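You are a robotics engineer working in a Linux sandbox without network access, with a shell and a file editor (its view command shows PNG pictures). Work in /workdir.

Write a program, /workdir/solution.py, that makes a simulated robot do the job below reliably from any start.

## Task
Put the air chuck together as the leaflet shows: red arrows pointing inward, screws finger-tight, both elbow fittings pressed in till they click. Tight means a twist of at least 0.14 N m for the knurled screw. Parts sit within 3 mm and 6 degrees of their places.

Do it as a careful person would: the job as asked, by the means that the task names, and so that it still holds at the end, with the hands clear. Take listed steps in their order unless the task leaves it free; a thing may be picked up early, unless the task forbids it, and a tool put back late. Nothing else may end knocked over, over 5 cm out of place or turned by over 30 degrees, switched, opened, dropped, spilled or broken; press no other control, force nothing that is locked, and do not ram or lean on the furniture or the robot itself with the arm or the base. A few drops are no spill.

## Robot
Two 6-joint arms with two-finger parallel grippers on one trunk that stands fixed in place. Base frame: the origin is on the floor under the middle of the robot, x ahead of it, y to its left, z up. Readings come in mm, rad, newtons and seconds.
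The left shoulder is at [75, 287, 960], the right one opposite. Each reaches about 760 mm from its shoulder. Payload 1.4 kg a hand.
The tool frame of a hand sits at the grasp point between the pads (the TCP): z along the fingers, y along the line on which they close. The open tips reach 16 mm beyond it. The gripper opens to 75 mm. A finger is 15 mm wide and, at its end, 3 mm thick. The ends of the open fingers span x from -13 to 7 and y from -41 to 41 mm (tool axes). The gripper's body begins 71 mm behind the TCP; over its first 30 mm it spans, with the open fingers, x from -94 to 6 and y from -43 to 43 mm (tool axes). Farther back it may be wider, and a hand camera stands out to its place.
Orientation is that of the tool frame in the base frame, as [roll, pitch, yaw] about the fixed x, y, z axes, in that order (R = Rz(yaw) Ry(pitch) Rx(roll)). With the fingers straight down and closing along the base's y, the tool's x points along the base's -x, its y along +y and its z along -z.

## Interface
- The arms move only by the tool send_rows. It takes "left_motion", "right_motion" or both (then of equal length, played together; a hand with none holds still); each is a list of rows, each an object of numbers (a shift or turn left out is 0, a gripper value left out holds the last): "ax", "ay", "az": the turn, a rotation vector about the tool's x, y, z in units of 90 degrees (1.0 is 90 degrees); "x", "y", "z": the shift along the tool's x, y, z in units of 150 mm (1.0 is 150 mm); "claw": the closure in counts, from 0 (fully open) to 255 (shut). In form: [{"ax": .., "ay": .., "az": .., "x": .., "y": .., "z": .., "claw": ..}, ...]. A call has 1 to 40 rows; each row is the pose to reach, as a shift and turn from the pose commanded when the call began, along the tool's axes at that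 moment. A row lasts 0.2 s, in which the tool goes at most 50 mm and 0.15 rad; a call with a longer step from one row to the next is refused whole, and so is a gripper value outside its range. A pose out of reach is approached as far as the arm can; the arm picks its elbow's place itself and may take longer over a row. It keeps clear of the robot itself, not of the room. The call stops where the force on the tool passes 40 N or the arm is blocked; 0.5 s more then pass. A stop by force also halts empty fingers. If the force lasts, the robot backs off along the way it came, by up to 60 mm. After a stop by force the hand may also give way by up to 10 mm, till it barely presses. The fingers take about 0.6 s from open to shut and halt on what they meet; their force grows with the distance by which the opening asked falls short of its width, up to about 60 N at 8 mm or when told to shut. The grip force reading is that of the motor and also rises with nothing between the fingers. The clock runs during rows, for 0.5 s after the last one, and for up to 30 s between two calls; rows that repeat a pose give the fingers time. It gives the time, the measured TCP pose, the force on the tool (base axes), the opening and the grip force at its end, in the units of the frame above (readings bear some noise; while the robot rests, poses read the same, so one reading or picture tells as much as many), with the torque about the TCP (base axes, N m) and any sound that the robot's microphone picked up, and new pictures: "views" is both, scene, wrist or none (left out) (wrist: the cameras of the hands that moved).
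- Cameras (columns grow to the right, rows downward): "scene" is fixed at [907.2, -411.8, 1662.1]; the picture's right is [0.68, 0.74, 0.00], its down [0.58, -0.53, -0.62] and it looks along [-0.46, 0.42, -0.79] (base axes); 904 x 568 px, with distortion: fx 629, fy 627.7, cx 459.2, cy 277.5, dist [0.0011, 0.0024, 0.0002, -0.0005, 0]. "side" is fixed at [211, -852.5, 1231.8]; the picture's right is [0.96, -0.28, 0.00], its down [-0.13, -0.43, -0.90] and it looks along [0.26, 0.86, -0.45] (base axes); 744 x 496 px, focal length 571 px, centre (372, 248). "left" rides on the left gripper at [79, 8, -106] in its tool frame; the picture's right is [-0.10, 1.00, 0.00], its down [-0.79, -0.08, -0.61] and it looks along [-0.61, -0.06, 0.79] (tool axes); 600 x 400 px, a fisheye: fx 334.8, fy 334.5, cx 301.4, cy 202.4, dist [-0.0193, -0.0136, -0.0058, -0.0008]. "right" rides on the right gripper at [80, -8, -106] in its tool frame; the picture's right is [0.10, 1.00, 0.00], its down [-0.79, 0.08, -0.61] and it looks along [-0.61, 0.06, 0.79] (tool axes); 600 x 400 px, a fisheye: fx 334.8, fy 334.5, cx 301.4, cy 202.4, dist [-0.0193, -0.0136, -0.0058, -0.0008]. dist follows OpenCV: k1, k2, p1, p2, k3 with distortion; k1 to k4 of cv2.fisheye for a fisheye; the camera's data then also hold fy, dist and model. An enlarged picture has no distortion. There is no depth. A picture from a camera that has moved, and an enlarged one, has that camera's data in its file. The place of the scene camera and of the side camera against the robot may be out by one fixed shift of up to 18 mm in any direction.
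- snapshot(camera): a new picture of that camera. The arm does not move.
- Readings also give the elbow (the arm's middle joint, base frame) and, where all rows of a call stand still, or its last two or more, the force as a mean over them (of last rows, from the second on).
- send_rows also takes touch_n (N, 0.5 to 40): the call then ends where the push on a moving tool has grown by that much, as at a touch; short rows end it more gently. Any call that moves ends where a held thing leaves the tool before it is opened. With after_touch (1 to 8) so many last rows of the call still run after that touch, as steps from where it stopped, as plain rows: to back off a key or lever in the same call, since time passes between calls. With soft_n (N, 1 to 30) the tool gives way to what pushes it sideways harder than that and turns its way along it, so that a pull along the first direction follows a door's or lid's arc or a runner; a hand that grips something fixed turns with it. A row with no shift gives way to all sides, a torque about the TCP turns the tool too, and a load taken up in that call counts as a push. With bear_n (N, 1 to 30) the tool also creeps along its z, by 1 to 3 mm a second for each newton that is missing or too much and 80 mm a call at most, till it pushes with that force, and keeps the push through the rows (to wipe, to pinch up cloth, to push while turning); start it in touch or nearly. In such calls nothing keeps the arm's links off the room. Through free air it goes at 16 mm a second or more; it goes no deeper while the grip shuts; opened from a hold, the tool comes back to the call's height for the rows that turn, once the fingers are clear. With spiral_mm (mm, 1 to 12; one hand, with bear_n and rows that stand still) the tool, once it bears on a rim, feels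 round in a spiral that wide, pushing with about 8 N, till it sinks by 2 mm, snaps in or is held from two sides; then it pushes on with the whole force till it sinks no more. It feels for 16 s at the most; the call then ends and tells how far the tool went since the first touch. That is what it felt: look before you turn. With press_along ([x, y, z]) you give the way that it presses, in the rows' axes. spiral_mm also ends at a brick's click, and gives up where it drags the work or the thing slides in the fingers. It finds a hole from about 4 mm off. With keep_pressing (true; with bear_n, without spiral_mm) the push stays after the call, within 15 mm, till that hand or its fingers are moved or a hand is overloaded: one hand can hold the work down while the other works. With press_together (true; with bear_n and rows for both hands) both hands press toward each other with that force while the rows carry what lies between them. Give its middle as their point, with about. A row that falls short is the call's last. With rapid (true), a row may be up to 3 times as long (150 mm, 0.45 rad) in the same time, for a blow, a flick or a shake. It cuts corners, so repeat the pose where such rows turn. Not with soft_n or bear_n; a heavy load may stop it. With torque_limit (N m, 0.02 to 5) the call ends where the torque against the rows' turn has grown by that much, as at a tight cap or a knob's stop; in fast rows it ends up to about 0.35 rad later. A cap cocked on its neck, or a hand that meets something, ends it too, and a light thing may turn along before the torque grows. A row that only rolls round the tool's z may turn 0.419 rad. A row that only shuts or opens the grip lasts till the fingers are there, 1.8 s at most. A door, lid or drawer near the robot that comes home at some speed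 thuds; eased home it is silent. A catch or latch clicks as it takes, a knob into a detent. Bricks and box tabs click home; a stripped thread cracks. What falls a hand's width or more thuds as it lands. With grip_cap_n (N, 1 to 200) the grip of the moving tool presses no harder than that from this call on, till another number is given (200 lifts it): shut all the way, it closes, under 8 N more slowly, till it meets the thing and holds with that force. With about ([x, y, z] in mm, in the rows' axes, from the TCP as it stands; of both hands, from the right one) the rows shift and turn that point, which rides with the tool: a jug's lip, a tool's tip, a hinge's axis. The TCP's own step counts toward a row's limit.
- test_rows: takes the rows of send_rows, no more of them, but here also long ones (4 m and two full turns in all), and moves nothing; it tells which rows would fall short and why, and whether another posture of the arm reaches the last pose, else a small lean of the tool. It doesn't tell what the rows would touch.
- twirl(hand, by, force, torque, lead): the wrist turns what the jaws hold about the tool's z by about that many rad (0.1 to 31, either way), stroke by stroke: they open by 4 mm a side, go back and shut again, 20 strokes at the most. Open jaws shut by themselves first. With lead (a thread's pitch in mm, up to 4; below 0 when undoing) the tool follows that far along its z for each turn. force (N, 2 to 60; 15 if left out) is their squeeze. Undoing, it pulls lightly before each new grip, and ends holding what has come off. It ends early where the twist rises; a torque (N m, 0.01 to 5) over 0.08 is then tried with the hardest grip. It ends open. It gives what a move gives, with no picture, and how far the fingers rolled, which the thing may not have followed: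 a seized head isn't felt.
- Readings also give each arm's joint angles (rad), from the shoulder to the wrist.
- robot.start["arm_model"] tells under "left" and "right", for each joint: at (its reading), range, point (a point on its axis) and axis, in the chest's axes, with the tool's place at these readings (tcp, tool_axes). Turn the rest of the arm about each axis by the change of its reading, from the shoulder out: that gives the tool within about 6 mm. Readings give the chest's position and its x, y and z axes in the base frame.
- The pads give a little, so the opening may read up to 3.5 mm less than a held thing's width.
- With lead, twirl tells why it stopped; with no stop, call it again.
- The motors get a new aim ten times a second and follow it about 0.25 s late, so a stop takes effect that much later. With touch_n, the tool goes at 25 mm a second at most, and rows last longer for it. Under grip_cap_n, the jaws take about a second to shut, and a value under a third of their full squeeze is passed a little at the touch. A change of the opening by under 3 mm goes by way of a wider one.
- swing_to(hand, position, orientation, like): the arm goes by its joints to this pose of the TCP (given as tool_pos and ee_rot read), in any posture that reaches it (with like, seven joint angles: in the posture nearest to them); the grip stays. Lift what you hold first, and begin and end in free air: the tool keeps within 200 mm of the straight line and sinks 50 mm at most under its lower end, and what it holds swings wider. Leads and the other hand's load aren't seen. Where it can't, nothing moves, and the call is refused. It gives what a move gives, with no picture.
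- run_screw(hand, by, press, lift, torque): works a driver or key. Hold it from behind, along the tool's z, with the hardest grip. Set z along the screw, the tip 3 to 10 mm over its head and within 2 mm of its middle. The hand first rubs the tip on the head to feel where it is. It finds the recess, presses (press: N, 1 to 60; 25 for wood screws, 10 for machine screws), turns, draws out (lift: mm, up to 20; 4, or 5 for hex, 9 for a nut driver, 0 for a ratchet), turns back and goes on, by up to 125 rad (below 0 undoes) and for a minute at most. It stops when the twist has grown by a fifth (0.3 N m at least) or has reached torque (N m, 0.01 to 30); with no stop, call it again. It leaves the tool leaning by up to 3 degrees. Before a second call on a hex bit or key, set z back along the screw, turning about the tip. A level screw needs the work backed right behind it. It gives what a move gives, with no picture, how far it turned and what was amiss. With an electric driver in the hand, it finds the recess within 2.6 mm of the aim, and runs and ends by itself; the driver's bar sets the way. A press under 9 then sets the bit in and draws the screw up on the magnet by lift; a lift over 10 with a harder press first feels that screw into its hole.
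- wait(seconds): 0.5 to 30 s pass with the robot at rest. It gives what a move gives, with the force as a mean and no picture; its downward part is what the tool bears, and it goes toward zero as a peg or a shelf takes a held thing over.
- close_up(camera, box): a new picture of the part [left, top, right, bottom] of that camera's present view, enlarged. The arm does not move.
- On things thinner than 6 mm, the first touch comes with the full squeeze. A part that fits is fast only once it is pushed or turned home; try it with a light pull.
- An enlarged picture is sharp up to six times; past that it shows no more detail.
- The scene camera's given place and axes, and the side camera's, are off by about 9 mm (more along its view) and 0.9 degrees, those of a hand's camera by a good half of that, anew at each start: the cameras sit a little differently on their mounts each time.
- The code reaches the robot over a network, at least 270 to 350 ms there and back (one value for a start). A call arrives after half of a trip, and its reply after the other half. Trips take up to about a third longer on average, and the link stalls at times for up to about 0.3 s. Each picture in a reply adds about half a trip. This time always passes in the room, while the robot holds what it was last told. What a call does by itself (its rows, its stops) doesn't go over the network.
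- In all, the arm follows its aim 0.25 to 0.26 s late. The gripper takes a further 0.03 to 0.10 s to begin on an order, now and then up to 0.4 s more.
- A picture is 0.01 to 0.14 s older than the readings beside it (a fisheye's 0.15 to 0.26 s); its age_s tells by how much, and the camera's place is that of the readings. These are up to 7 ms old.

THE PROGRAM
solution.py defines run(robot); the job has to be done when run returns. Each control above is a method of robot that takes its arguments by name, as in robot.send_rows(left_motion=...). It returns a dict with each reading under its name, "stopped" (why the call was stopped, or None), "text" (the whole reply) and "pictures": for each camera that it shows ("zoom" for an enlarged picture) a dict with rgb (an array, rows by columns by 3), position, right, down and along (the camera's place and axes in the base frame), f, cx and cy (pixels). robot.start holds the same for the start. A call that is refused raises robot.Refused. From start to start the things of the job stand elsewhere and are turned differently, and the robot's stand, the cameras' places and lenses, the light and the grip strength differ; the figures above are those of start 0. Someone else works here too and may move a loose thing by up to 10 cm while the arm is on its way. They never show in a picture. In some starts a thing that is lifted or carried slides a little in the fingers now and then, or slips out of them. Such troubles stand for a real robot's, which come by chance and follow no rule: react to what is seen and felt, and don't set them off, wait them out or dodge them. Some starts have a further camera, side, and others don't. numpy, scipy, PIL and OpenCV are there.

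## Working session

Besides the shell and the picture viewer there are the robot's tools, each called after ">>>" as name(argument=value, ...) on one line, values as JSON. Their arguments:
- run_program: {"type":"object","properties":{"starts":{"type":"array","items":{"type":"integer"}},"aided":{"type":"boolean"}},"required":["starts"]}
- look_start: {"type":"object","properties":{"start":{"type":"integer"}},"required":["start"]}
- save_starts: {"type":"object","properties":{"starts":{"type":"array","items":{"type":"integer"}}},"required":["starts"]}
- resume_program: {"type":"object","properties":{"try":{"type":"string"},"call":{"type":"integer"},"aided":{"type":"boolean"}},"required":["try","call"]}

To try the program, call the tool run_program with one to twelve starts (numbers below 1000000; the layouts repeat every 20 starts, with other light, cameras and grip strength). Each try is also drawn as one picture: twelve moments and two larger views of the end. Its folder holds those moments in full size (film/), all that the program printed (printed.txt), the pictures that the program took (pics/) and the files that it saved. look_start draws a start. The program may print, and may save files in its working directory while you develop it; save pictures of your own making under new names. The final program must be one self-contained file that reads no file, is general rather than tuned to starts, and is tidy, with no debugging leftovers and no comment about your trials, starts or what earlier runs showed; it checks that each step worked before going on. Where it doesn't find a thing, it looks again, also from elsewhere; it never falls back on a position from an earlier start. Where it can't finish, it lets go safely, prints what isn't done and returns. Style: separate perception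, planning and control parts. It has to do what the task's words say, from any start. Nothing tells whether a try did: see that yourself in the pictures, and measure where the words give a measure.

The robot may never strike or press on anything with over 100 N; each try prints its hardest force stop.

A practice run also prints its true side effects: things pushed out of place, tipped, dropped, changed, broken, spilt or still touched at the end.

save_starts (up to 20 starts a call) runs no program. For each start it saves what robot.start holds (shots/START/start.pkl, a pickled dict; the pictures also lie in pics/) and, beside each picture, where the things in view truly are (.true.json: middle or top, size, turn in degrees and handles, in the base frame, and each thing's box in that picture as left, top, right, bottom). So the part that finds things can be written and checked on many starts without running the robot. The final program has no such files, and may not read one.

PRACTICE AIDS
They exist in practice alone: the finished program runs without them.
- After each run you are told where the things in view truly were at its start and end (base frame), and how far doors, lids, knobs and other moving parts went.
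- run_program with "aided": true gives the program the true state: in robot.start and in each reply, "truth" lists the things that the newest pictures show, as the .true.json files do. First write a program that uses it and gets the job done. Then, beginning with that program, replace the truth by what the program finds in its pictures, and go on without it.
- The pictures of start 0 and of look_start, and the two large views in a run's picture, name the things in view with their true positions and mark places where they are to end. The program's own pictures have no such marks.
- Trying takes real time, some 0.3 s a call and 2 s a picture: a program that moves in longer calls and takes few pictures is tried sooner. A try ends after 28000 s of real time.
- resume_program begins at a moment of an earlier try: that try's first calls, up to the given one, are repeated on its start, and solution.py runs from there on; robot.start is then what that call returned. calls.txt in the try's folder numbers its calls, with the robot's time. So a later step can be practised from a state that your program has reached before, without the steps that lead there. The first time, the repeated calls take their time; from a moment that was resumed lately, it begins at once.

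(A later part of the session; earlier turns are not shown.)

>>> run_program(starts=[200,201,202,203,205,207,209,211,213,216])

```text
start 200: the program ran to its end; ended at 1010 s after 342 calls; force stops 0; side effects: none; picture: runs/032_start200/film.png
truly, at the start (base frame, mm): green spring middle [411.0, 381.0, 768.0], turned -90.0 degrees; green spring middle [411.0, 326.0, 768.0], turned -90.0 degrees; green spring middle [412.0, 271.0, 768.0], turned -90.0 degrees; bronze piston middle [619.0, 408.0, 748.0], turned -96.0 degrees; wedge slide middle [436.0, 212.0, 764.0], turned 4.0 degrees; wedge slide middle [437.0, 160.0, 764.0], turned -4.0 degrees; red seal ring middle [642.0, 214.0, 757.0], turned -100.0 degrees; chuck cover middle [595.0, -257.0, 759.0], turned -101.0 degrees; locating block middle [392.0, -203.0, 769.0], turned 3.0 degrees; locating block middle [392.0, -247.0, 769.0], turned -3.0 degrees; locating block middle [392.0, -291.0, 769.0], turned 3.0 degrees; locating block middle [392.0, -335.0, 770.0], turned -3.0 degrees; knurled screw middle [448.0, -218.0, 761.0], turned -90.0 degrees; knurled screw middle [448.0, -288.0, 761.0], turned -90.0 degrees; knurled screw middle [448.0, -358.0, 761.0], turned -90.0 degrees; knurled screw middle [447.0, -428.0, 761.0], turned -90.0 degrees
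truly, at the end (base frame, mm): green spring middle [552.0, -25.0, 762.0], turned -135.0 degrees; green spring middle [550.0, 24.0, 762.0], turned -5.0 degrees; green spring middle [593.0, 0.0, 762.0], turned -167.0 degrees; bronze piston middle [565.0, 0.0, 781.0], turned -105.0 degrees; wedge slide middle [565.0, -42.0, 795.0], turned -90.0 degrees; wedge slide middle [565.0, 42.0, 795.0], turned 90.0 degrees; red seal ring middle [565.0, 0.0, 799.0], turned -140.0 degrees; chuck cover middle [595.0, -257.0, 759.0], turned -101.0 degrees; locating block middle [392.0, -203.0, 769.0], turned 3.0 degrees; locating block middle [392.0, -247.0, 769.0], turned -3.0 degrees; locating block middle [392.0, -291.0, 769.0], turned 3.0 degrees; locating block middle [392.0, -335.0, 770.0], turned -3.0 degrees; knurled screw middle [448.0, -218.0, 761.0], turned -90.0 degrees; knurled screw middle [448.0, -288.0, 761.0], turned -90.0 degrees; knurled screw middle [448.0, -358.0, 761.0], turned -90.0 degrees; knurled screw middle [447.0, -428.0, 761.0], turned -90.0 degrees

start 201: the program ran to its end; ended at 1105 s after 367 calls; force stops 0; side effects: none; picture: runs/032_start201/film.png
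truly, at the start (base frame, mm): green spring middle [385.0, 437.0, 768.0], turned -84.0 degrees; green spring middle [391.0, 383.0, 768.0], turned -84.0 degrees; green spring middle [397.0, 328.0, 768.0], turned -84.0 degrees; bronze piston middle [587.0, 424.0, 748.0], turned -84.0 degrees; wedge slide middle [427.0, 271.0, 764.0], turned 10.0 degrees; wedge slide middle [433.0, 219.0, 764.0], turned 2.0 degrees; red seal ring middle [633.0, 262.0, 757.0], turned -93.0 degrees; chuck cover middle [606.0, -246.0, 759.0], turned -91.0 degrees; locating block middle [388.0, -222.0, 769.0], turned 11.0 degrees; locating block middle [394.0, -266.0, 769.0], turned 5.0 degrees; locating block middle [400.0, -310.0, 769.0], turned 11.0 degrees; locating block middle [406.0, -353.0, 770.0], turned 5.0 degrees; knurled screw middle [446.0, -229.0, 761.0], turned -82.0 degrees; knurled screw middle [455.0, -299.0, 761.0], turned -82.0 degrees; knurled screw middle [465.0, -368.0, 761.0], turned -82.0 degrees; knurled screw middle [475.0, -437.0, 761.0], turned -82.0 degrees
truly, at the end (base frame, mm): green spring middle [551.0, -24.0, 762.0], turned -149.0 degrees; green spring middle [551.0, 24.0, 762.0], turned 3.0 degrees; green spring middle [593.0, 0.0, 762.0], turned -43.0 degrees; bronze piston middle [566.0, -1.0, 781.0], turned -95.0 degrees; wedge slide middle [565.0, -42.0, 795.0], turned -90.0 degrees; wedge slide middle [565.0, 42.0, 795.0], turned 90.0 degrees; red seal ring middle [565.0, 0.0, 799.0], turned -115.0 degrees; chuck cover middle [606.0, -246.0, 759.0], turned -91.0 degrees; locating block middle [388.0, -222.0, 769.0], turned 11.0 degrees; locating block middle [394.0, -266.0, 769.0], turned 5.0 degrees; locating block middle [400.0, -310.0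, 769.0], turned 11.0 degrees; locating block middle [406.0, -353.0, 770.0], turned 5.0 degrees; knurled screw middle [446.0, -229.0, 761.0], turned -82.0 degrees; knurled screw middle [455.0, -299.0, 761.0], turned -82.0 degrees; knurled screw middle [465.0, -368.0, 761.0], turned -82.0 degrees; knurled screw middle [475.0, -437.0, 761.0], turned -82.0 degrees

start 202: the program ran to its end; ended at 992 s after 343 calls; force stops 0; side effects: none; picture: runs/032_start202/film.png
truly, at the start (base frame, mm): green spring middle [413.0, 449.0, 768.0], turned -86.0 degrees; green spring middle [416.0, 394.0, 768.0], turned -86.0 degrees; green spring middle [420.0, 339.0, 768.0], turned -86.0 degrees; bronze piston middle [640.0, 416.0, 748.0], turned -84.0 degrees; wedge slide middle [448.0, 281.0, 764.0], turned 8.0 degrees; wedge slide middle [451.0, 229.0, 764.0], turned 0.0 degrees; red seal ring middle [624.0, 209.0, 757.0], turned -103.0 degrees; chuck cover middle [633.0, -264.0, 759.0], turned -79.0 degrees; locating block middle [424.0, -179.0, 769.0], turned -6.0 degrees; locating block middle [416.0, -222.0, 769.0], turned -12.0 degrees; locating block middle [409.0, -265.0, 769.0], turned -6.0 degrees; locating block middle [402.0, -309.0, 770.0], turned -12.0 degrees; knurled screw middle [476.0, -203.0, 761.0], turned -99.0 degrees; knurled screw middle [465.0, -272.0, 761.0], turned -99.0 degrees; knurled screw middle [453.0, -341.0, 761.0], turned -99.0 degrees; knurled screw middle [442.0, -410.0, 761.0], turned -99.0 degrees
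truly, at the end (base frame, mm): green spring middle [550.0, -24.0, 762.0], turned -170.0 degrees; green spring middle [550.0, 24.0, 762.0], turned 1.0 degrees; green spring middle [593.0, 0.0, 762.0], turned -51.0 degrees; bronze piston middle [566.0, -1.0, 781.0], turned -84.0 degrees; wedge slide middle [565.0, -42.0, 795.0], turned -90.0 degrees; wedge slide middle [565.0, 42.0, 795.0], turned 90.0 degrees; red seal ring middle [565.0, 0.0, 799.0], turned -143.0 degrees; chuck cover middle [633.0, -264.0, 759.0], turned -79.0 degrees; locating block middle [424.0, -179.0, 769.0], turned -6.0 degrees; locating block middle [416.0, -222.0, 769.0], turned -12.0 degrees; locating block middle [409.0, -265.0, 769.0], turned -6.0 degrees; locating block middle [402.0, -309.0, 770.0], turned -12.0 degrees; knurled screw middle [476.0, -203.0, 761.0], turned -99.0 degrees; knurled screw middle [465.0, -272.0, 761.0], turned -99.0 degrees; knurled screw middle [453.0, -341.0, 761.0], turned -99.0 degrees; knurled screw middle [442.0, -410.0, 761.0], turned -99.0 degrees

start 203: the program ran to its end; ended at 979 s after 321 calls; force stops 0; side effects: none; picture: runs/032_start203/film.png
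truly, at the start (base frame, mm): green spring middle [382.0, 425.0, 768.0], turned -87.0 degrees; green spring middle [384.0, 370.0, 768.0], turned -87.0 degrees; green spring middle [387.0, 315.0, 768.0], turned -87.0 degrees; bronze piston middle [689.0, 373.0, 748.0], turned -81.0 degrees; wedge slide middle [414.0, 257.0, 764.0], turned 7.0 degrees; wedge slide middle [416.0, 205.0, 764.0], turned -1.0 degrees; red seal ring middle [622.0, 204.0, 757.0], turned -101.0 degrees; chuck cover middle [638.0, -250.0, 759.0], turned -76.0 degrees; locating block middle [383.0, -186.0, 769.0], turned 11.0 degrees; locating block middle [390.0, -229.0, 769.0], turned 5.0 degrees; locating block middle [396.0, -273.0, 769.0], turned 11.0 degrees; locating block middle [402.0, -317.0, 770.0], turned 5.0 degrees; knurled screw middle [441.0, -193.0, 761.0], turned -82.0 degrees; knurled screw middle [451.0, -262.0, 761.0], turned -82.0 degrees; knurled screw middle [461.0, -331.0, 761.0], turned -82.0 degrees; knurled screw middle [471.0, -401.0, 761.0], turned -82.0 degrees
truly, at the end (base frame, mm): green spring middle [550.0, -24.0, 762.0], turned -145.0 degrees; green spring middle [550.0, 24.0, 762.0], turned -6.0 degrees; green spring middle [594.0, -1.0, 762.0], turned -39.0 degrees; bronze piston middle [566.0, -1.0, 781.0], turned -83.0 degrees; wedge slide middle [565.0, -41.0, 795.0], turned -90.0 degrees; wedge slide middle [565.0, 40.0, 795.0], turned 90.0 degrees; red seal ring middle [565.0, 0.0, 799.0], turned -156.0 degrees; chuck cover middle [638.0, -250.0, 759.0], turned -76.0 degrees; locating block middle [383.0, -186.0, 769.0], turned 11.0 degrees; locating block middle [390.0, -229.0, 769.0], turned 5.0 degrees; locating block middle [396.0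, -273.0, 769.0], turned 11.0 degrees; locating block middle [402.0, -317.0, 770.0], turned 5.0 degrees; knurled screw middle [441.0, -193.0, 761.0], turned -82.0 degrees; knurled screw middle [451.0, -262.0, 761.0], turned -82.0 degrees; knurled screw middle [461.0, -331.0, 761.0], turned -82.0 degrees; knurled screw middle [471.0, -401.0, 761.0], turned -82.0 degrees

start 205: the program ran to its end; ended at 977 s after 331 calls; force stops 0; side effects: none; picture: runs/032_start205/film.png
truly, at the start (base frame, mm): green spring middle [386.0, 424.0, 768.0], turned -90.0 degrees; green spring middle [385.0, 369.0, 768.0], turned -90.0 degrees; green spring middle [385.0, 314.0, 768.0], turned -90.0 degrees; bronze piston middle [553.0, 417.0, 748.0], turned -127.0 degrees; wedge slide middle [409.0, 254.0, 764.0], turned 4.0 degrees; wedge slide middle [409.0, 202.0, 764.0], turned -4.0 degrees; red seal ring middle [609.0, 217.0, 757.0], turned -98.0 degrees; chuck cover middle [604.0, -233.0, 759.0], turned -85.0 degrees; locating block middle [393.0, -174.0, 769.0], turned 4.0 degrees; locating block middle [394.0, -218.0, 769.0], turned -2.0 degrees; locating block middle [395.0, -262.0, 769.0], turned 4.0 degrees; locating block middle [396.0, -306.0, 770.0], turned -2.0 degrees; knurled screw middle [449.0, -188.0, 761.0], turned -89.0 degrees; knurled screw middle [451.0, -258.0, 761.0], turned -89.0 degrees; knurled screw middle [452.0, -328.0, 761.0], turned -89.0 degrees; knurled screw middle [454.0, -398.0, 761.0], turned -89.0 degrees
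truly, at the end (base frame, mm): green spring middle [550.0, -24.0, 762.0], turned -137.0 degrees; green spring middle [551.0, 24.0, 762.0], turned -5.0 degrees; green spring middle [593.0, 0.0, 762.0], turned -37.0 degrees; bronze piston middle [565.0, 0.0, 781.0], turned -137.0 degrees; wedge slide middle [565.0, -42.0, 795.0], turned -90.0 degrees; wedge slide middle [565.0, 42.0, 795.0], turned 90.0 degrees; red seal ring middle [565.0, 0.0, 799.0], turned -150.0 degrees; chuck cover middle [604.0, -233.0, 759.0], turned -85.0 degrees; locating block middle [393.0, -174.0, 769.0], turned 4.0 degrees; locating block middle [394.0, -218.0, 769.0], turned -2.0 degrees; locating block middle [395.0, -262.0, 769.0], turned 4.0 degrees; locating block middle [396.0, -306.0, 770.0], turned -2.0 degrees; knurled screw middle [449.0, -188.0, 761.0], turned -89.0 degrees; knurled screw middle [451.0, -258.0, 761.0], turned -89.0 degrees; knurled screw middle [452.0, -328.0, 761.0], turned -89.0 degrees; knurled screw middle [454.0, -398.0, 761.0], turned -89.0 degrees

start 207: the program ran to its end; ended at 1022 s after 346 calls; force stops 0; side effects: none; picture: runs/032_start207/film.png
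truly, at the start (base frame, mm): green spring middle [410.0, 403.0, 768.0], turned -90.0 degrees; green spring middle [410.0, 348.0, 768.0], turned -90.0 degrees; green spring middle [410.0, 293.0, 768.0], turned -90.0 degrees; bronze piston middle [674.0, 404.0, 748.0], turned -91.0 degrees; wedge slide middle [434.0, 233.0, 764.0], turned 4.0 degrees; wedge slide middle [435.0, 181.0, 764.0], turned -4.0 degrees; red seal ring middle [630.0, 245.0, 757.0], turned -99.0 degrees; chuck cover middle [629.0, -220.0, 759.0], turned -69.0 degrees; locating block middle [407.0, -166.0, 769.0], turned 0.0 degrees; locating block middle [405.0, -209.0, 769.0], turned -6.0 degrees; locating block middle [402.0, -253.0, 769.0], turned 0.0 degrees; locating block middle [399.0, -297.0, 770.0], turned -6.0 degrees; knurled screw middle [462.0, -184.0, 761.0], turned -93.0 degrees; knurled screw middle [458.0, -254.0, 761.0], turned -93.0 degrees; knurled screw middle [454.0, -324.0, 761.0], turned -93.0 degrees; knurled screw middle [450.0, -393.0, 761.0], turned -93.0 degrees
truly, at the end (base frame, mm): green spring middle [551.0, -24.0, 762.0], turned -154.0 degrees; green spring middle [550.0, 24.0, 762.0], turned -5.0 degrees; green spring middle [594.0, 0.0, 762.0], turned -166.0 degrees; bronze piston middle [565.0, -1.0, 781.0], turned -91.0 degrees; wedge slide middle [565.0, -42.0, 795.0], turned -90.0 degrees; wedge slide middle [565.0, 40.0, 795.0], turned 90.0 degrees; red seal ring middle [565.0, 0.0, 799.0], turned -128.0 degrees; chuck cover middle [629.0, -220.0, 759.0], turned -69.0 degrees; locating block middle [407.0, -166.0, 769.0], turned 0.0 degrees; locating block middle [405.0, -209.0, 769.0], turned -6.0 degrees; locating block middle [402.0,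 -253.0, 769.0], turned 0.0 degrees; locating block middle [399.0, -297.0, 770.0], turned -6.0 degrees; knurled screw middle [462.0, -184.0, 761.0], turned -93.0 degrees; knurled screw middle [458.0, -254.0, 761.0], turned -93.0 degrees; knurled screw middle [454.0, -324.0, 761.0], turned -93.0 degrees; knurled screw middle [450.0, -393.0, 761.0], turned -93.0 degrees

start 209: the program ran to its end; ended at 1017 s after 333 calls; force stops 0; side effects: none; picture: runs/032_start209/film.png
truly, at the start (base frame, mm): green spring middle [403.0, 388.0, 768.0], turned -83.0 degrees; green spring middle [409.0, 334.0, 768.0], turned -83.0 degrees; green spring middle [416.0, 279.0, 768.0], turned -83.0 degrees; bronze piston middle [587.0, 417.0, 748.0], turned -94.0 degrees; wedge slide middle [447.0, 222.0, 764.0], turned 11.0 degrees; wedge slide middle [453.0, 170.0, 764.0], turned 3.0 degrees; red seal ring middle [653.0, 227.0, 757.0], turned -83.0 degrees; chuck cover middle [651.0, -244.0, 759.0], turned -78.0 degrees; locating block middle [397.0, -166.0, 769.0], turned 9.0 degrees; locating block middle [402.0, -209.0, 769.0], turned 3.0 degrees; locating block middle [406.0, -253.0, 769.0], turned 9.0 degrees; locating block middle [411.0, -297.0, 770.0], turned 3.0 degrees; knurled screw middle [454.0, -175.0, 761.0], turned -84.0 degrees; knurled screw middle [462.0, -244.0, 761.0], turned -84.0 degrees; knurled screw middle [469.0, -314.0, 761.0], turned -84.0 degrees; knurled screw middle [476.0, -384.0, 761.0], turned -84.0 degrees
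truly, at the end (base frame, mm): green spring middle [551.0, -24.0, 762.0], turned -120.0 degrees; green spring middle [551.0, 24.0, 762.0], turned 5.0 degrees; green spring middle [594.0, 0.0, 762.0], turned -153.0 degrees; bronze piston middle [566.0, -1.0, 781.0], turned -103.0 degrees; wedge slide middle [565.0, -42.0, 795.0], turned -90.0 degrees; wedge slide middle [565.0, 42.0, 795.0], turned 90.0 degrees; red seal ring middle [565.0, 0.0, 799.0], turned -130.0 degrees; chuck cover middle [651.0, -244.0, 759.0], turned -78.0 degrees; locating block middle [397.0, -166.0, 769.0], turned 9.0 degrees; locating block middle [402.0, -209.0, 769.0], turned 3.0 degrees; locating block middle [406.0, -253.0, 769.0], turned 9.0 degrees; locating block middle [411.0, -297.0, 770.0], turned 3.0 degrees; knurled screw middle [454.0, -175.0, 761.0], turned -84.0 degrees; knurled screw middle [462.0, -244.0, 761.0], turned -84.0 degrees; knurled screw middle [469.0, -314.0, 761.0], turned -84.0 degrees; knurled screw middle [476.0, -384.0, 761.0], turned -84.0 degrees

start 211: the program ran to its end; ended at 1029 s after 359 calls; force stops 0; side effects: none; picture: runs/032_start211/film.png
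truly, at the start (base frame, mm): green spring middle [390.0, 416.0, 768.0], turned -84.0 degrees; green spring middle [396.0, 361.0, 768.0], turned -84.0 degrees; green spring middle [402.0, 307.0, 768.0], turned -84.0 degrees; bronze piston middle [638.0, 426.0, 748.0], turned -65.0 degrees; wedge slide middle [432.0, 250.0, 764.0], turned 10.0 degrees; wedge slide middle [438.0, 198.0, 764.0], turned 2.0 degrees; red seal ring middle [646.0, 230.0, 757.0], turned -98.0 degrees; chuck cover middle [633.0, -235.0, 759.0], turned -91.0 degrees; locating block middle [411.0, -154.0, 769.0], turned -2.0 degrees; locating block middle [407.0, -198.0, 769.0], turned -8.0 degrees; locating block middle [403.0, -242.0, 769.0], turned -2.0 degrees; locating block middle [400.0, -286.0, 770.0], turned -8.0 degrees; knurled screw middle [466.0, -174.0, 761.0], turned -95.0 degrees; knurled screw middle [460.0, -244.0, 761.0], turned -95.0 degrees; knurled screw middle [453.0, -313.0, 761.0], turned -95.0 degrees; knurled screw middle [447.0, -383.0, 761.0], turned -95.0 degrees
truly, at the end (base frame, mm): green spring middle [550.0, -24.0, 762.0], turned -128.0 degrees; green spring middle [550.0, 24.0, 762.0], turned 2.0 degrees; green spring middle [593.0, 0.0, 762.0], turned -166.0 degrees; bronze piston middle [566.0, 0.0, 781.0], turned -76.0 degrees; wedge slide middle [565.0, -42.0, 795.0], turned -90.0 degrees; wedge slide middle [565.0, 41.0, 795.0], turned 91.0 degrees; red seal ring middle [565.0, 0.0, 799.0], turned -109.0 degrees; chuck cover middle [633.0, -235.0, 759.0], turned -91.0 degrees; locating block middle [411.0, -154.0, 769.0], turned -2.0 degrees; locating block middle [407.0, -198.0, 769.0], turned -8.0 degrees; locating block middle [403.0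, -242.0, 769.0], turned -2.0 degrees; locating block middle [400.0, -286.0, 770.0], turned -8.0 degrees; knurled screw middle [466.0, -174.0, 761.0], turned -95.0 degrees; knurled screw middle [460.0, -244.0, 761.0], turned -95.0 degrees; knurled screw middle [453.0, -313.0, 761.0], turned -95.0 degrees; knurled screw middle [447.0, -383.0, 761.0], turned -95.0 degrees

start 213: the program ran to its end; ended at 959 s after 334 calls; force stops 0; side effects: none; picture: runs/032_start213/film.png
truly, at the start (base frame, mm): green spring middle [420.0, 415.0, 768.0], turned -96.0 degrees; green spring middle [414.0, 361.0, 768.0], turned -96.0 degrees; green spring middle [408.0, 306.0, 768.0], turned -96.0 degrees; bronze piston middle [628.0, 386.0, 748.0], turned -69.0 degrees; wedge slide middle [425.0, 244.0, 764.0], turned -2.0 degrees; wedge slide middle [419.0, 192.0, 764.0], turned -10.0 degrees; red seal ring middle [628.0, 216.0, 757.0], turned -87.0 degrees; chuck cover middle [627.0, -221.0, 759.0], turned -78.0 degrees; locating block middle [383.0, -182.0, 769.0], turned 9.0 degrees; locating block middle [387.0, -226.0, 769.0], turned 3.0 degrees; locating block middle [392.0, -269.0, 769.0], turned 9.0 degrees; locating block middle [396.0, -313.0, 770.0], turned 3.0 degrees; knurled screw middle [440.0, -191.0, 761.0], turned -84.0 degrees; knurled screw middle [447.0, -261.0, 761.0], turned -84.0 degrees; knurled screw middle [454.0, -330.0, 761.0], turned -84.0 degrees; knurled screw middle [461.0, -400.0, 761.0], turned -84.0 degrees
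truly, at the end (base frame, mm): green spring middle [551.0, -24.0, 762.0], turned 179.0 degrees; green spring middle [552.0, 24.0, 762.0], turned -12.0 degrees; green spring middle [593.0, -1.0, 762.0], turned -49.0 degrees; bronze piston middle [565.0, -1.0, 781.0], turned -78.0 degrees; wedge slide middle [565.0, -42.0, 795.0], turned -90.0 degrees; wedge slide middle [565.0, 42.0, 795.0], turned 90.0 degrees; red seal ring middle [565.0, 0.0, 799.0], turned -135.0 degrees; chuck cover middle [627.0, -221.0, 759.0], turned -78.0 degrees; locating block middle [383.0, -182.0, 769.0], turned 9.0 degrees; locating block middle [387.0, -226.0, 769.0], turned 3.0 degrees; locating block middle [392.0, -269.0, 769.0], turned 9.0 degrees; locating block middle [396.0, -313.0, 770.0], turned 3.0 degrees; knurled screw middle [440.0, -191.0, 761.0], turned -84.0 degrees; knurled screw middle [447.0, -261.0, 761.0], turned -84.0 degrees; knurled screw middle [454.0, -330.0, 761.0], turned -84.0 degrees; knurled screw middle [461.0, -400.0, 761.0], turned -84.0 degrees

start 216: the program ran to its end; ended at 235 s after 75 calls; force stops 0; side effects: none; picture: runs/032_start216/film.png
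truly, at the start (base frame, mm): green spring middle [428.0, 410.0, 768.0], turned -96.0 degrees; green spring middle [422.0, 356.0, 768.0], turned -96.0 degrees; green spring middle [416.0, 301.0, 768.0], turned -96.0 degrees; bronze piston middle [644.0, 387.0, 748.0], turned -65.0 degrees; wedge slide middle [434.0, 239.0, 764.0], turned -2.0 degrees; wedge slide middle [428.0, 187.0, 764.0], turned -10.0 degrees; red seal ring middle [628.0, 203.0, 757.0], turned -92.0 degrees; chuck cover middle [651.0, -253.0, 759.0], turned -70.0 degrees; locating block middle [426.0, -200.0, 769.0], turned 1.0 degrees; locating block middle [424.0, -244.0, 769.0], turned -5.0 degrees; locating block middle [423.0, -288.0, 769.0], turned 1.0 degrees; locating block middle [422.0, -332.0, 770.0], turned -5.0 degrees; knurled screw middle [481.0, -216.0, 761.0], turned -92.0 degrees; knurled screw middle [479.0, -286.0, 761.0], turned -92.0 degrees; knurled screw middle [477.0, -356.0, 761.0], turned -92.0 degrees; knurled screw middle [475.0, -426.0, 761.0], turned -92.0 degrees
truly, at the end (base frame, mm): green spring middle [428.0, 410.0, 768.0], turned -96.0 degrees; green spring middle [422.0, 356.0, 768.0], turned -96.0 degrees; green spring middle [416.0, 301.0, 768.0], turned -96.0 degrees; bronze piston middle [644.0, 387.0, 748.0], turned -65.0 degrees; wedge slide middle [434.0, 239.0, 764.0], turned -2.0 degrees; wedge slide middle [428.0, 187.0, 764.0], turned -10.0 degrees; red seal ring middle [628.0, 203.0, 757.0], turned -92.0 degrees; chuck cover middle [651.0, -253.0, 759.0], turned -70.0 degrees; locating block middle [426.0, -200.0, 769.0], turned 1.0 degrees; locating block middle [424.0, -244.0, 769.0], turned -5.0 degrees; locating block middle [423.0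, -288.0, 769.0], turned 1.0 degrees; locating block middle [422.0, -332.0, 770.0], turned -5.0 degrees; knurled screw middle [481.0, -216.0, 761.0], turned -92.0 degrees; knurled screw middle [479.0, -286.0, 761.0], turned -92.0 degrees; knurled screw middle [477.0, -356.0, 761.0], turned -92.0 degrees; knurled screw middle [475.0, -426.0, 761.0], turned -92.0 degrees
<run_path>.Hopeless: the chuck body is not found
```

```bash
cd /workdir; ls runs | tail -15; wc -l src/*.py; grep -h "MEET\|PART\|PUSH\|pushed\|FAILURE" runs/032_start*/log.txt | cut -c1-170 | head -50
```

```text
030_start196
030_start197
030_start198
030_start199
031_start187
032_start200
032_start201
032_start202
032_start203
032_start205
032_start207
032_start209
032_start211
032_start213
032_start216
    96 src/a_base.py
   193 src/b_arm.py
   233 src/c_track.py
   418 src/d_shapes.py
   223 src/e_kinds.py
   224 src/e_plan.py
   304 src/f_hand.py
   344 src/g_cell.py
   302 src/h_handle.py
    83 src/h_screw.py
   238 src/i_job.py
  2658 total
[202 596] FAILURE the slide is not in its place 
[203 602] PUSH left 32 0.1868154456347897 [-0.36 -4.09 -0.09]
[208 616]  pushed 58.5 [-0.75  0.57 -0.66]
[269 775] FAILURE the slide is not in its place 
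[269 775]  PART left 43.50443622587386
[271 784] PUSH right 36 0.17554717792908137 [ 0.27  4.15 -0.15]
[275 796]  pushed 53.0 [-2.39  1.27 -1.31]
[314 912] MEETING
[316 922] MEET blocked 32.993159811772074
[316 922]  PART left 32.993159811772074
[321 939] MEET clear after 0
[323 946] MEET blocked 26.318702060624958
[323 946]  PART right 26.318702060624958
[328 960] MEET clear after 0
[330 967] MEET blocked 40.27146605904758
[330 967]  PART left 40.27146605904758
[335 981] MEET clear after 0
[337 992] MEET blocked 42.19314977841478
[337 992]  PART right 42.19314977841478
[342 1010] MEET clear after 0
[233 672] FAILURE the slide is not in its place 
[233 672]  PART right 36.48681310362625
[235 682] PUSH left 36 0.18996369228039445 [-0.29 -4.28 -0.07]
[239 694]  pushed 52.7 [-1.33 -0.94 -0.46]
[321 934] FAILURE the slide is not in its place 
[321 934] PUSH right 36 0.1897346795519641 [-0.25  4.22 -0.14]
[326 958]  pushed 58.8 [-0.95 -2.12 -0.59]
[339 1000] MEETING
[341 1010] MEET blocked 34.38517162997428
[341 1010]  PART left 34.38517162997428
[346 1027] MEET clear after 0
[348 1036] MEET blocked 24.124667420625002
[348 1036]  PART right 24.124667420625002
[353 1052] MEET clear after 0
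[355 1061] MEET blocked 38.292200166669375
[355 1061]  PART left 38.292200166669375
[360 1076] MEET clear after 0
[362 1087] MEET blocked 38.91202672324175
[362 1087]  PART right 38.91202672324175
[367 1105] MEET clear after 0
[213 600] FAILURE the slide is not in its place 
[214 606] PUSH left 36 0.3684814129015883 [-0.11 -6.92 -0.11]
[218 618]  pushed 58.5 [1.48 3.81 1.07]
[266 748] FAILURE the slide is not in its place 
[266 748]  PART left 44.280743980695576
[268 757] PUSH right 36 0.13873881894188034 [ 0.17  3.41 -0.1 ]
[275 775]  pushed 58.5 [ 0.3  -1.41  0.66]
[314 889] MEETING
[316 898] MEET blocked 38.30547763371459
[316 898]  PART left 38.30547763371459
```

```bash
cd /workdir; ls runs/032_start216 | head -50; cut -c1-200 runs/032_start216/log.txt | head -80
```

```text
calls.txt
film
film.png
log.txt
pics
printed.txt
s001.jpg
s002.jpg
s003.jpg
s004.jpg
s005.jpg
s006.jpg
s007.jpg
s008.jpg
s009.jpg
s010.jpg
s011.jpg
s012.jpg
s013.jpg
s014.jpg
s015.jpg
s016.jpg
s017.jpg
s018.jpg
s019.jpg
s020.jpg
s021.jpg
s022.jpg
s023.jpg
s024.jpg
s025.jpg
s026.jpg
s027.jpg
solution.py
trace.pkl
views.pkl
[1 4]    follow left err [-0.35  5.03 -6.58  1.01  2.61 -0.19] way [ 1.  1. -1. -1. -1.  1.] run [ 523.62  246.03  -29.15 -208.75  -21.27  516.96]
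[2 8]    follow right err [ 0.74  2.76 -1.49  4.33 -3.88  1.58] way [ 1.  1. -1. -1. -1.  1.] run [ 618.49  275.9  -160.5  -122.16  -16.69  618.14]
[4 9] tips left 75 0.9730641055736337 [-4.04  0.04  1.07  0.05 -0.05  0.17]
[6 14] tips left 25 0.9102695767635599 [-3.97  0.05  1.2  -0.   -0.09  0.19]
[6 14]  path gap 30 30 30
[7 19]    follow left err [-0.98 -2.85  3.7  -2.22 -0.9   2.66] way [ 1.  1.  1. -1.  1.  1.] run [ 563.83  381.21   13.02 -412.75   -0.     35.73]
[8 19] body left share 0.33 1077 off [ -2.72  13.41 -14.49   0.59  -0.98  -4.97]
[8 19]    shot 1 body
[8 19]  path gap 30 30 30
[9 26]    follow left err [-0.72 -1.91 13.1  -8.83 -0.74  3.7 ] way [-1.  1.  1. -1. -1. -1.] run [ -226.25   210.17    10.99   -14.31     0.   -1095.91]
[10 26] body left share 0.27 918 off [ 7.53 24.01 -5.89  0.04 -0.94  3.92]
[10 26]    shot 2 body
[10 26]  path gap 30 30 30
[11 36]    follow left err [ 0.49 -4.86 -3.84  6.33 -0.09 -3.43] way [ 1. -1.  1. -1.  1.  1.] run [ 381.18  -41.5    63.66 -105.09 1055.12 1888.17]
[12 36] body left share 0.35 929 off [-4.09 10.75 -9.53  2.87  3.23 -1.67]
[12 36]    shot 3 body
[12 36]  path gap 30 4 4
[13 43]    follow left err [ 0.85 -2.94  0.29  1.07  1.24  1.5 ] way [-1.  1.  1. -1. -1. -1.] run [   0.     17.67  210.58 -352.02 -448.26    0.  ]
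[14 43] body left share 0.22 707 off [ -2.86 -47.08   3.16   5.84   2.    -7.15]
[14 43]    shot 4 body
[14 43]  path gap 5 30 5
[15 49]    follow left err [ 0.67 25.65  6.21 -1.35  2.21  1.27] way [-1.  1. -1.  1. -1. -1.] run [ -70.37    9.17 -227.18  299.32 -244.73 -446.54]
[16 49] body left share 0.27 971 off [-6.98 16.12 -4.01  1.44  6.76 -1.61]
[16 49]    shot 5 body
[16 49]  path gap 30 30 30
[17 52] ANCHOR left [ 0.02  0.08 -0.11  0.47 -0.54 -1.49]
[18 57]    follow left err [-0.06  2.21 -2.68 -5.3  -2.03 -3.89] way [ 1. -1.  1. -1.  1.  1.] run [ 225.45 -296.92  382.44   -5.71  447.24 1008.26]
[19 57] body left share 0.33 926 off [ -3.63  10.26 -14.45   2.18  -1.51  -6.71]
[19 57]    shot 6 body
[19 57]  path gap 30 30 30
[20 64]    follow left err [-0.51  0.47 -1.95  7.28 -2.62  1.15] way [-1. -1.  1. -1. -1. -1.] run [ -335.04   -59.82   120.76  -276.    -607.13 -1150.48]
[21 64] body left share 0.24 950 off [-26.51  31.9   -4.79   1.23   2.24  -8.08]
[21 64]    shot 7 body
[21 64]  path gap 30 30 30
[22 72]    follow left err [-0.98 -2.52 -2.09 -0.06 -1.53 -0.95] way [ 1.    1.   -0.31 -0.41  1.    1.  ] run [243.64 104.93   0.69  -1.41 577.94 870.38]
[23 72] body left share 0.26 972 off [ -6.14  15.74 -10.25  -1.71   1.24  -6.86]
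[23 72]    shot 8 body
[23 72]  path gap 30 30 30
[24 78]    follow left err [-1.51 -5.82 -4.63  3.55 -2.88 -1.57] way [-1.  1.  1. -1. -1. -1.] run [   0.     70.7    74.45 -176.83    0.   -546.22]
[25 78] body left share 0.23 844 off [ 81.44 -31.06  -1.08  -0.29  -0.23  10.12]
[25 78]    shot 9 body
[25 78] FAILURE the chuck body is not found 
[26 85]    follow left err [-1.09 -0.37  2.65 -2.34 -0.41  2.21] way [-1. -1.  1.  1.  1.  1.] run [-506.33 -375.75  115.56  856.01  157.62  235.01]
[27 87]    follow right err [ 0.84  1.94 -0.62  0.23  0.34  0.01] way [ 1.   -0.96  0.57 -1.    1.   -0.48] run [ 2.24 -1.96  1.57 -2.46  4.75 -1.48]
[29 88] tips left 75 0.9539955259417611 [-0.09  0.03 -0.1   0.1   0.    0.18]
[31 92] tips left 25 0.8211686444240871 [ 0.03  0.04  0.09  0.04 -0.06  0.2 ]
[31 92]  path gap 30 30 30
[32 97]    follow left err [ 0.56  0.17  1.52 -3.54  3.59  1.64] way [ 1.  1.  1. -1.  1.  1.] run [ 561.1   384.82   12.82 -409.55   -0.     32.51]
[33 97] body left share 0.31 1052 off [ -6.33  13.93 -11.08  -2.07   2.37  -6.13]
[33 97]    shot 10 body
[33 97]  path gap 30 30 30
[34 105]    follow left err [ 0.51  3.79  0.91 -0.77 -0.95 -1.38] way [-1.  1.  1. -1. -1. -1.] run [ -223.46   208.64    11.38   -14.22     0.   -1094.08]
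[35 105] body left share 0.26 907 off [ 8.19 24.21 -4.87  1.23 -0.59  3.16]
[35 105]    shot 11 body
[35 105]  path gap 30 30 30
[36 113]    follow left err [ 0.52 -3.    0.02  0.95  1.05 -3.12] way [ 1. -1.  1. -1.  1.  1.] run [ 379.85  -48.16   74.58 -112.99 1055.66 1892.97]
[37 113] body left share 0.41 928 off [ -0.54  12.44 -11.92   4.11   2.66  -5.9 ]
[37 113]    shot 12 body
[37 113]  path gap 30 4 4
[38 120]    follow left err [ 1.14 -1.74 -4.29  6.16 -0.59 -0.46] way [-1.  1.  1. -1. -1. -1.] run [   0.     17.19  205.12 -345.8  -449.42    0.  ]
[39 120] body left share 0.19 710 off [ -2.81 -47.37   0.69   1.7    0.05  -3.81]
[39 120]    shot 13 body
[39 120]  path gap 5 30 5
[40 126]    follow left err [ 1.19 18.52 -7.4   7.53 -1.34 -0.38] way [-1.  1. -1.  1. -1. -1.] run [ -70.62    8.39 -221.85  294.19 -242.87 -444.46]
[41 126] body left share 0.29 1041 off [  3.93  10.36 -12.93  -2.99   0.95   3.82]
[41 126]    shot 14 body
[41 126]  path gap 30 30 30
[42 130] ANCHOR left [ 0.13 -0.79 -0.23  0.28 -0.05  0.09]
[43 134]    follow left err [-0.9   5.04  4.07 -7.96  1.16 -0.83] way [ 1. -1.  1. -1.  1.  1.] run [ 224.91 -290.23  394.64   -4.39  450.86 1009.89]
[44 134] body left share 0.44 933 off [ -1.08  11.68 -17.13   5.13  -0.48  -4.4 ]
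[44 134]    shot 15 body
[44 134]  path gap 30 30 30
[45 142]    follow left err [-0.02 -2.63  0.75  3.42 -0.79  1.85] way [-1. -1.  1. -1. -1. -1.] run [ -334.06   -62.11   113.12  -273.74  -610.46 -1153.62]
[46 142] body left share 0.23 953 off [-26.56  32.08  -5.99  -0.63   0.46  -6.14]
[46 142]    shot 16 body
[46 142]  path gap 30 30 30
[47 149]    follow left err [ 1.88 -1.83  3.47  2.07  2.1   1.08] way [ 1.    1.    0.02 -0.77  1.    1.  ] run [242.88 107.66   1.02  -1.77 576.1  869.65]
[48 149] body left share 0.26 973 off [ -6.42  15.43 -10.17  -1.58   0.91  -6.79]
[48 149]    shot 17 body
[48 149]  path gap 30 30 30
```

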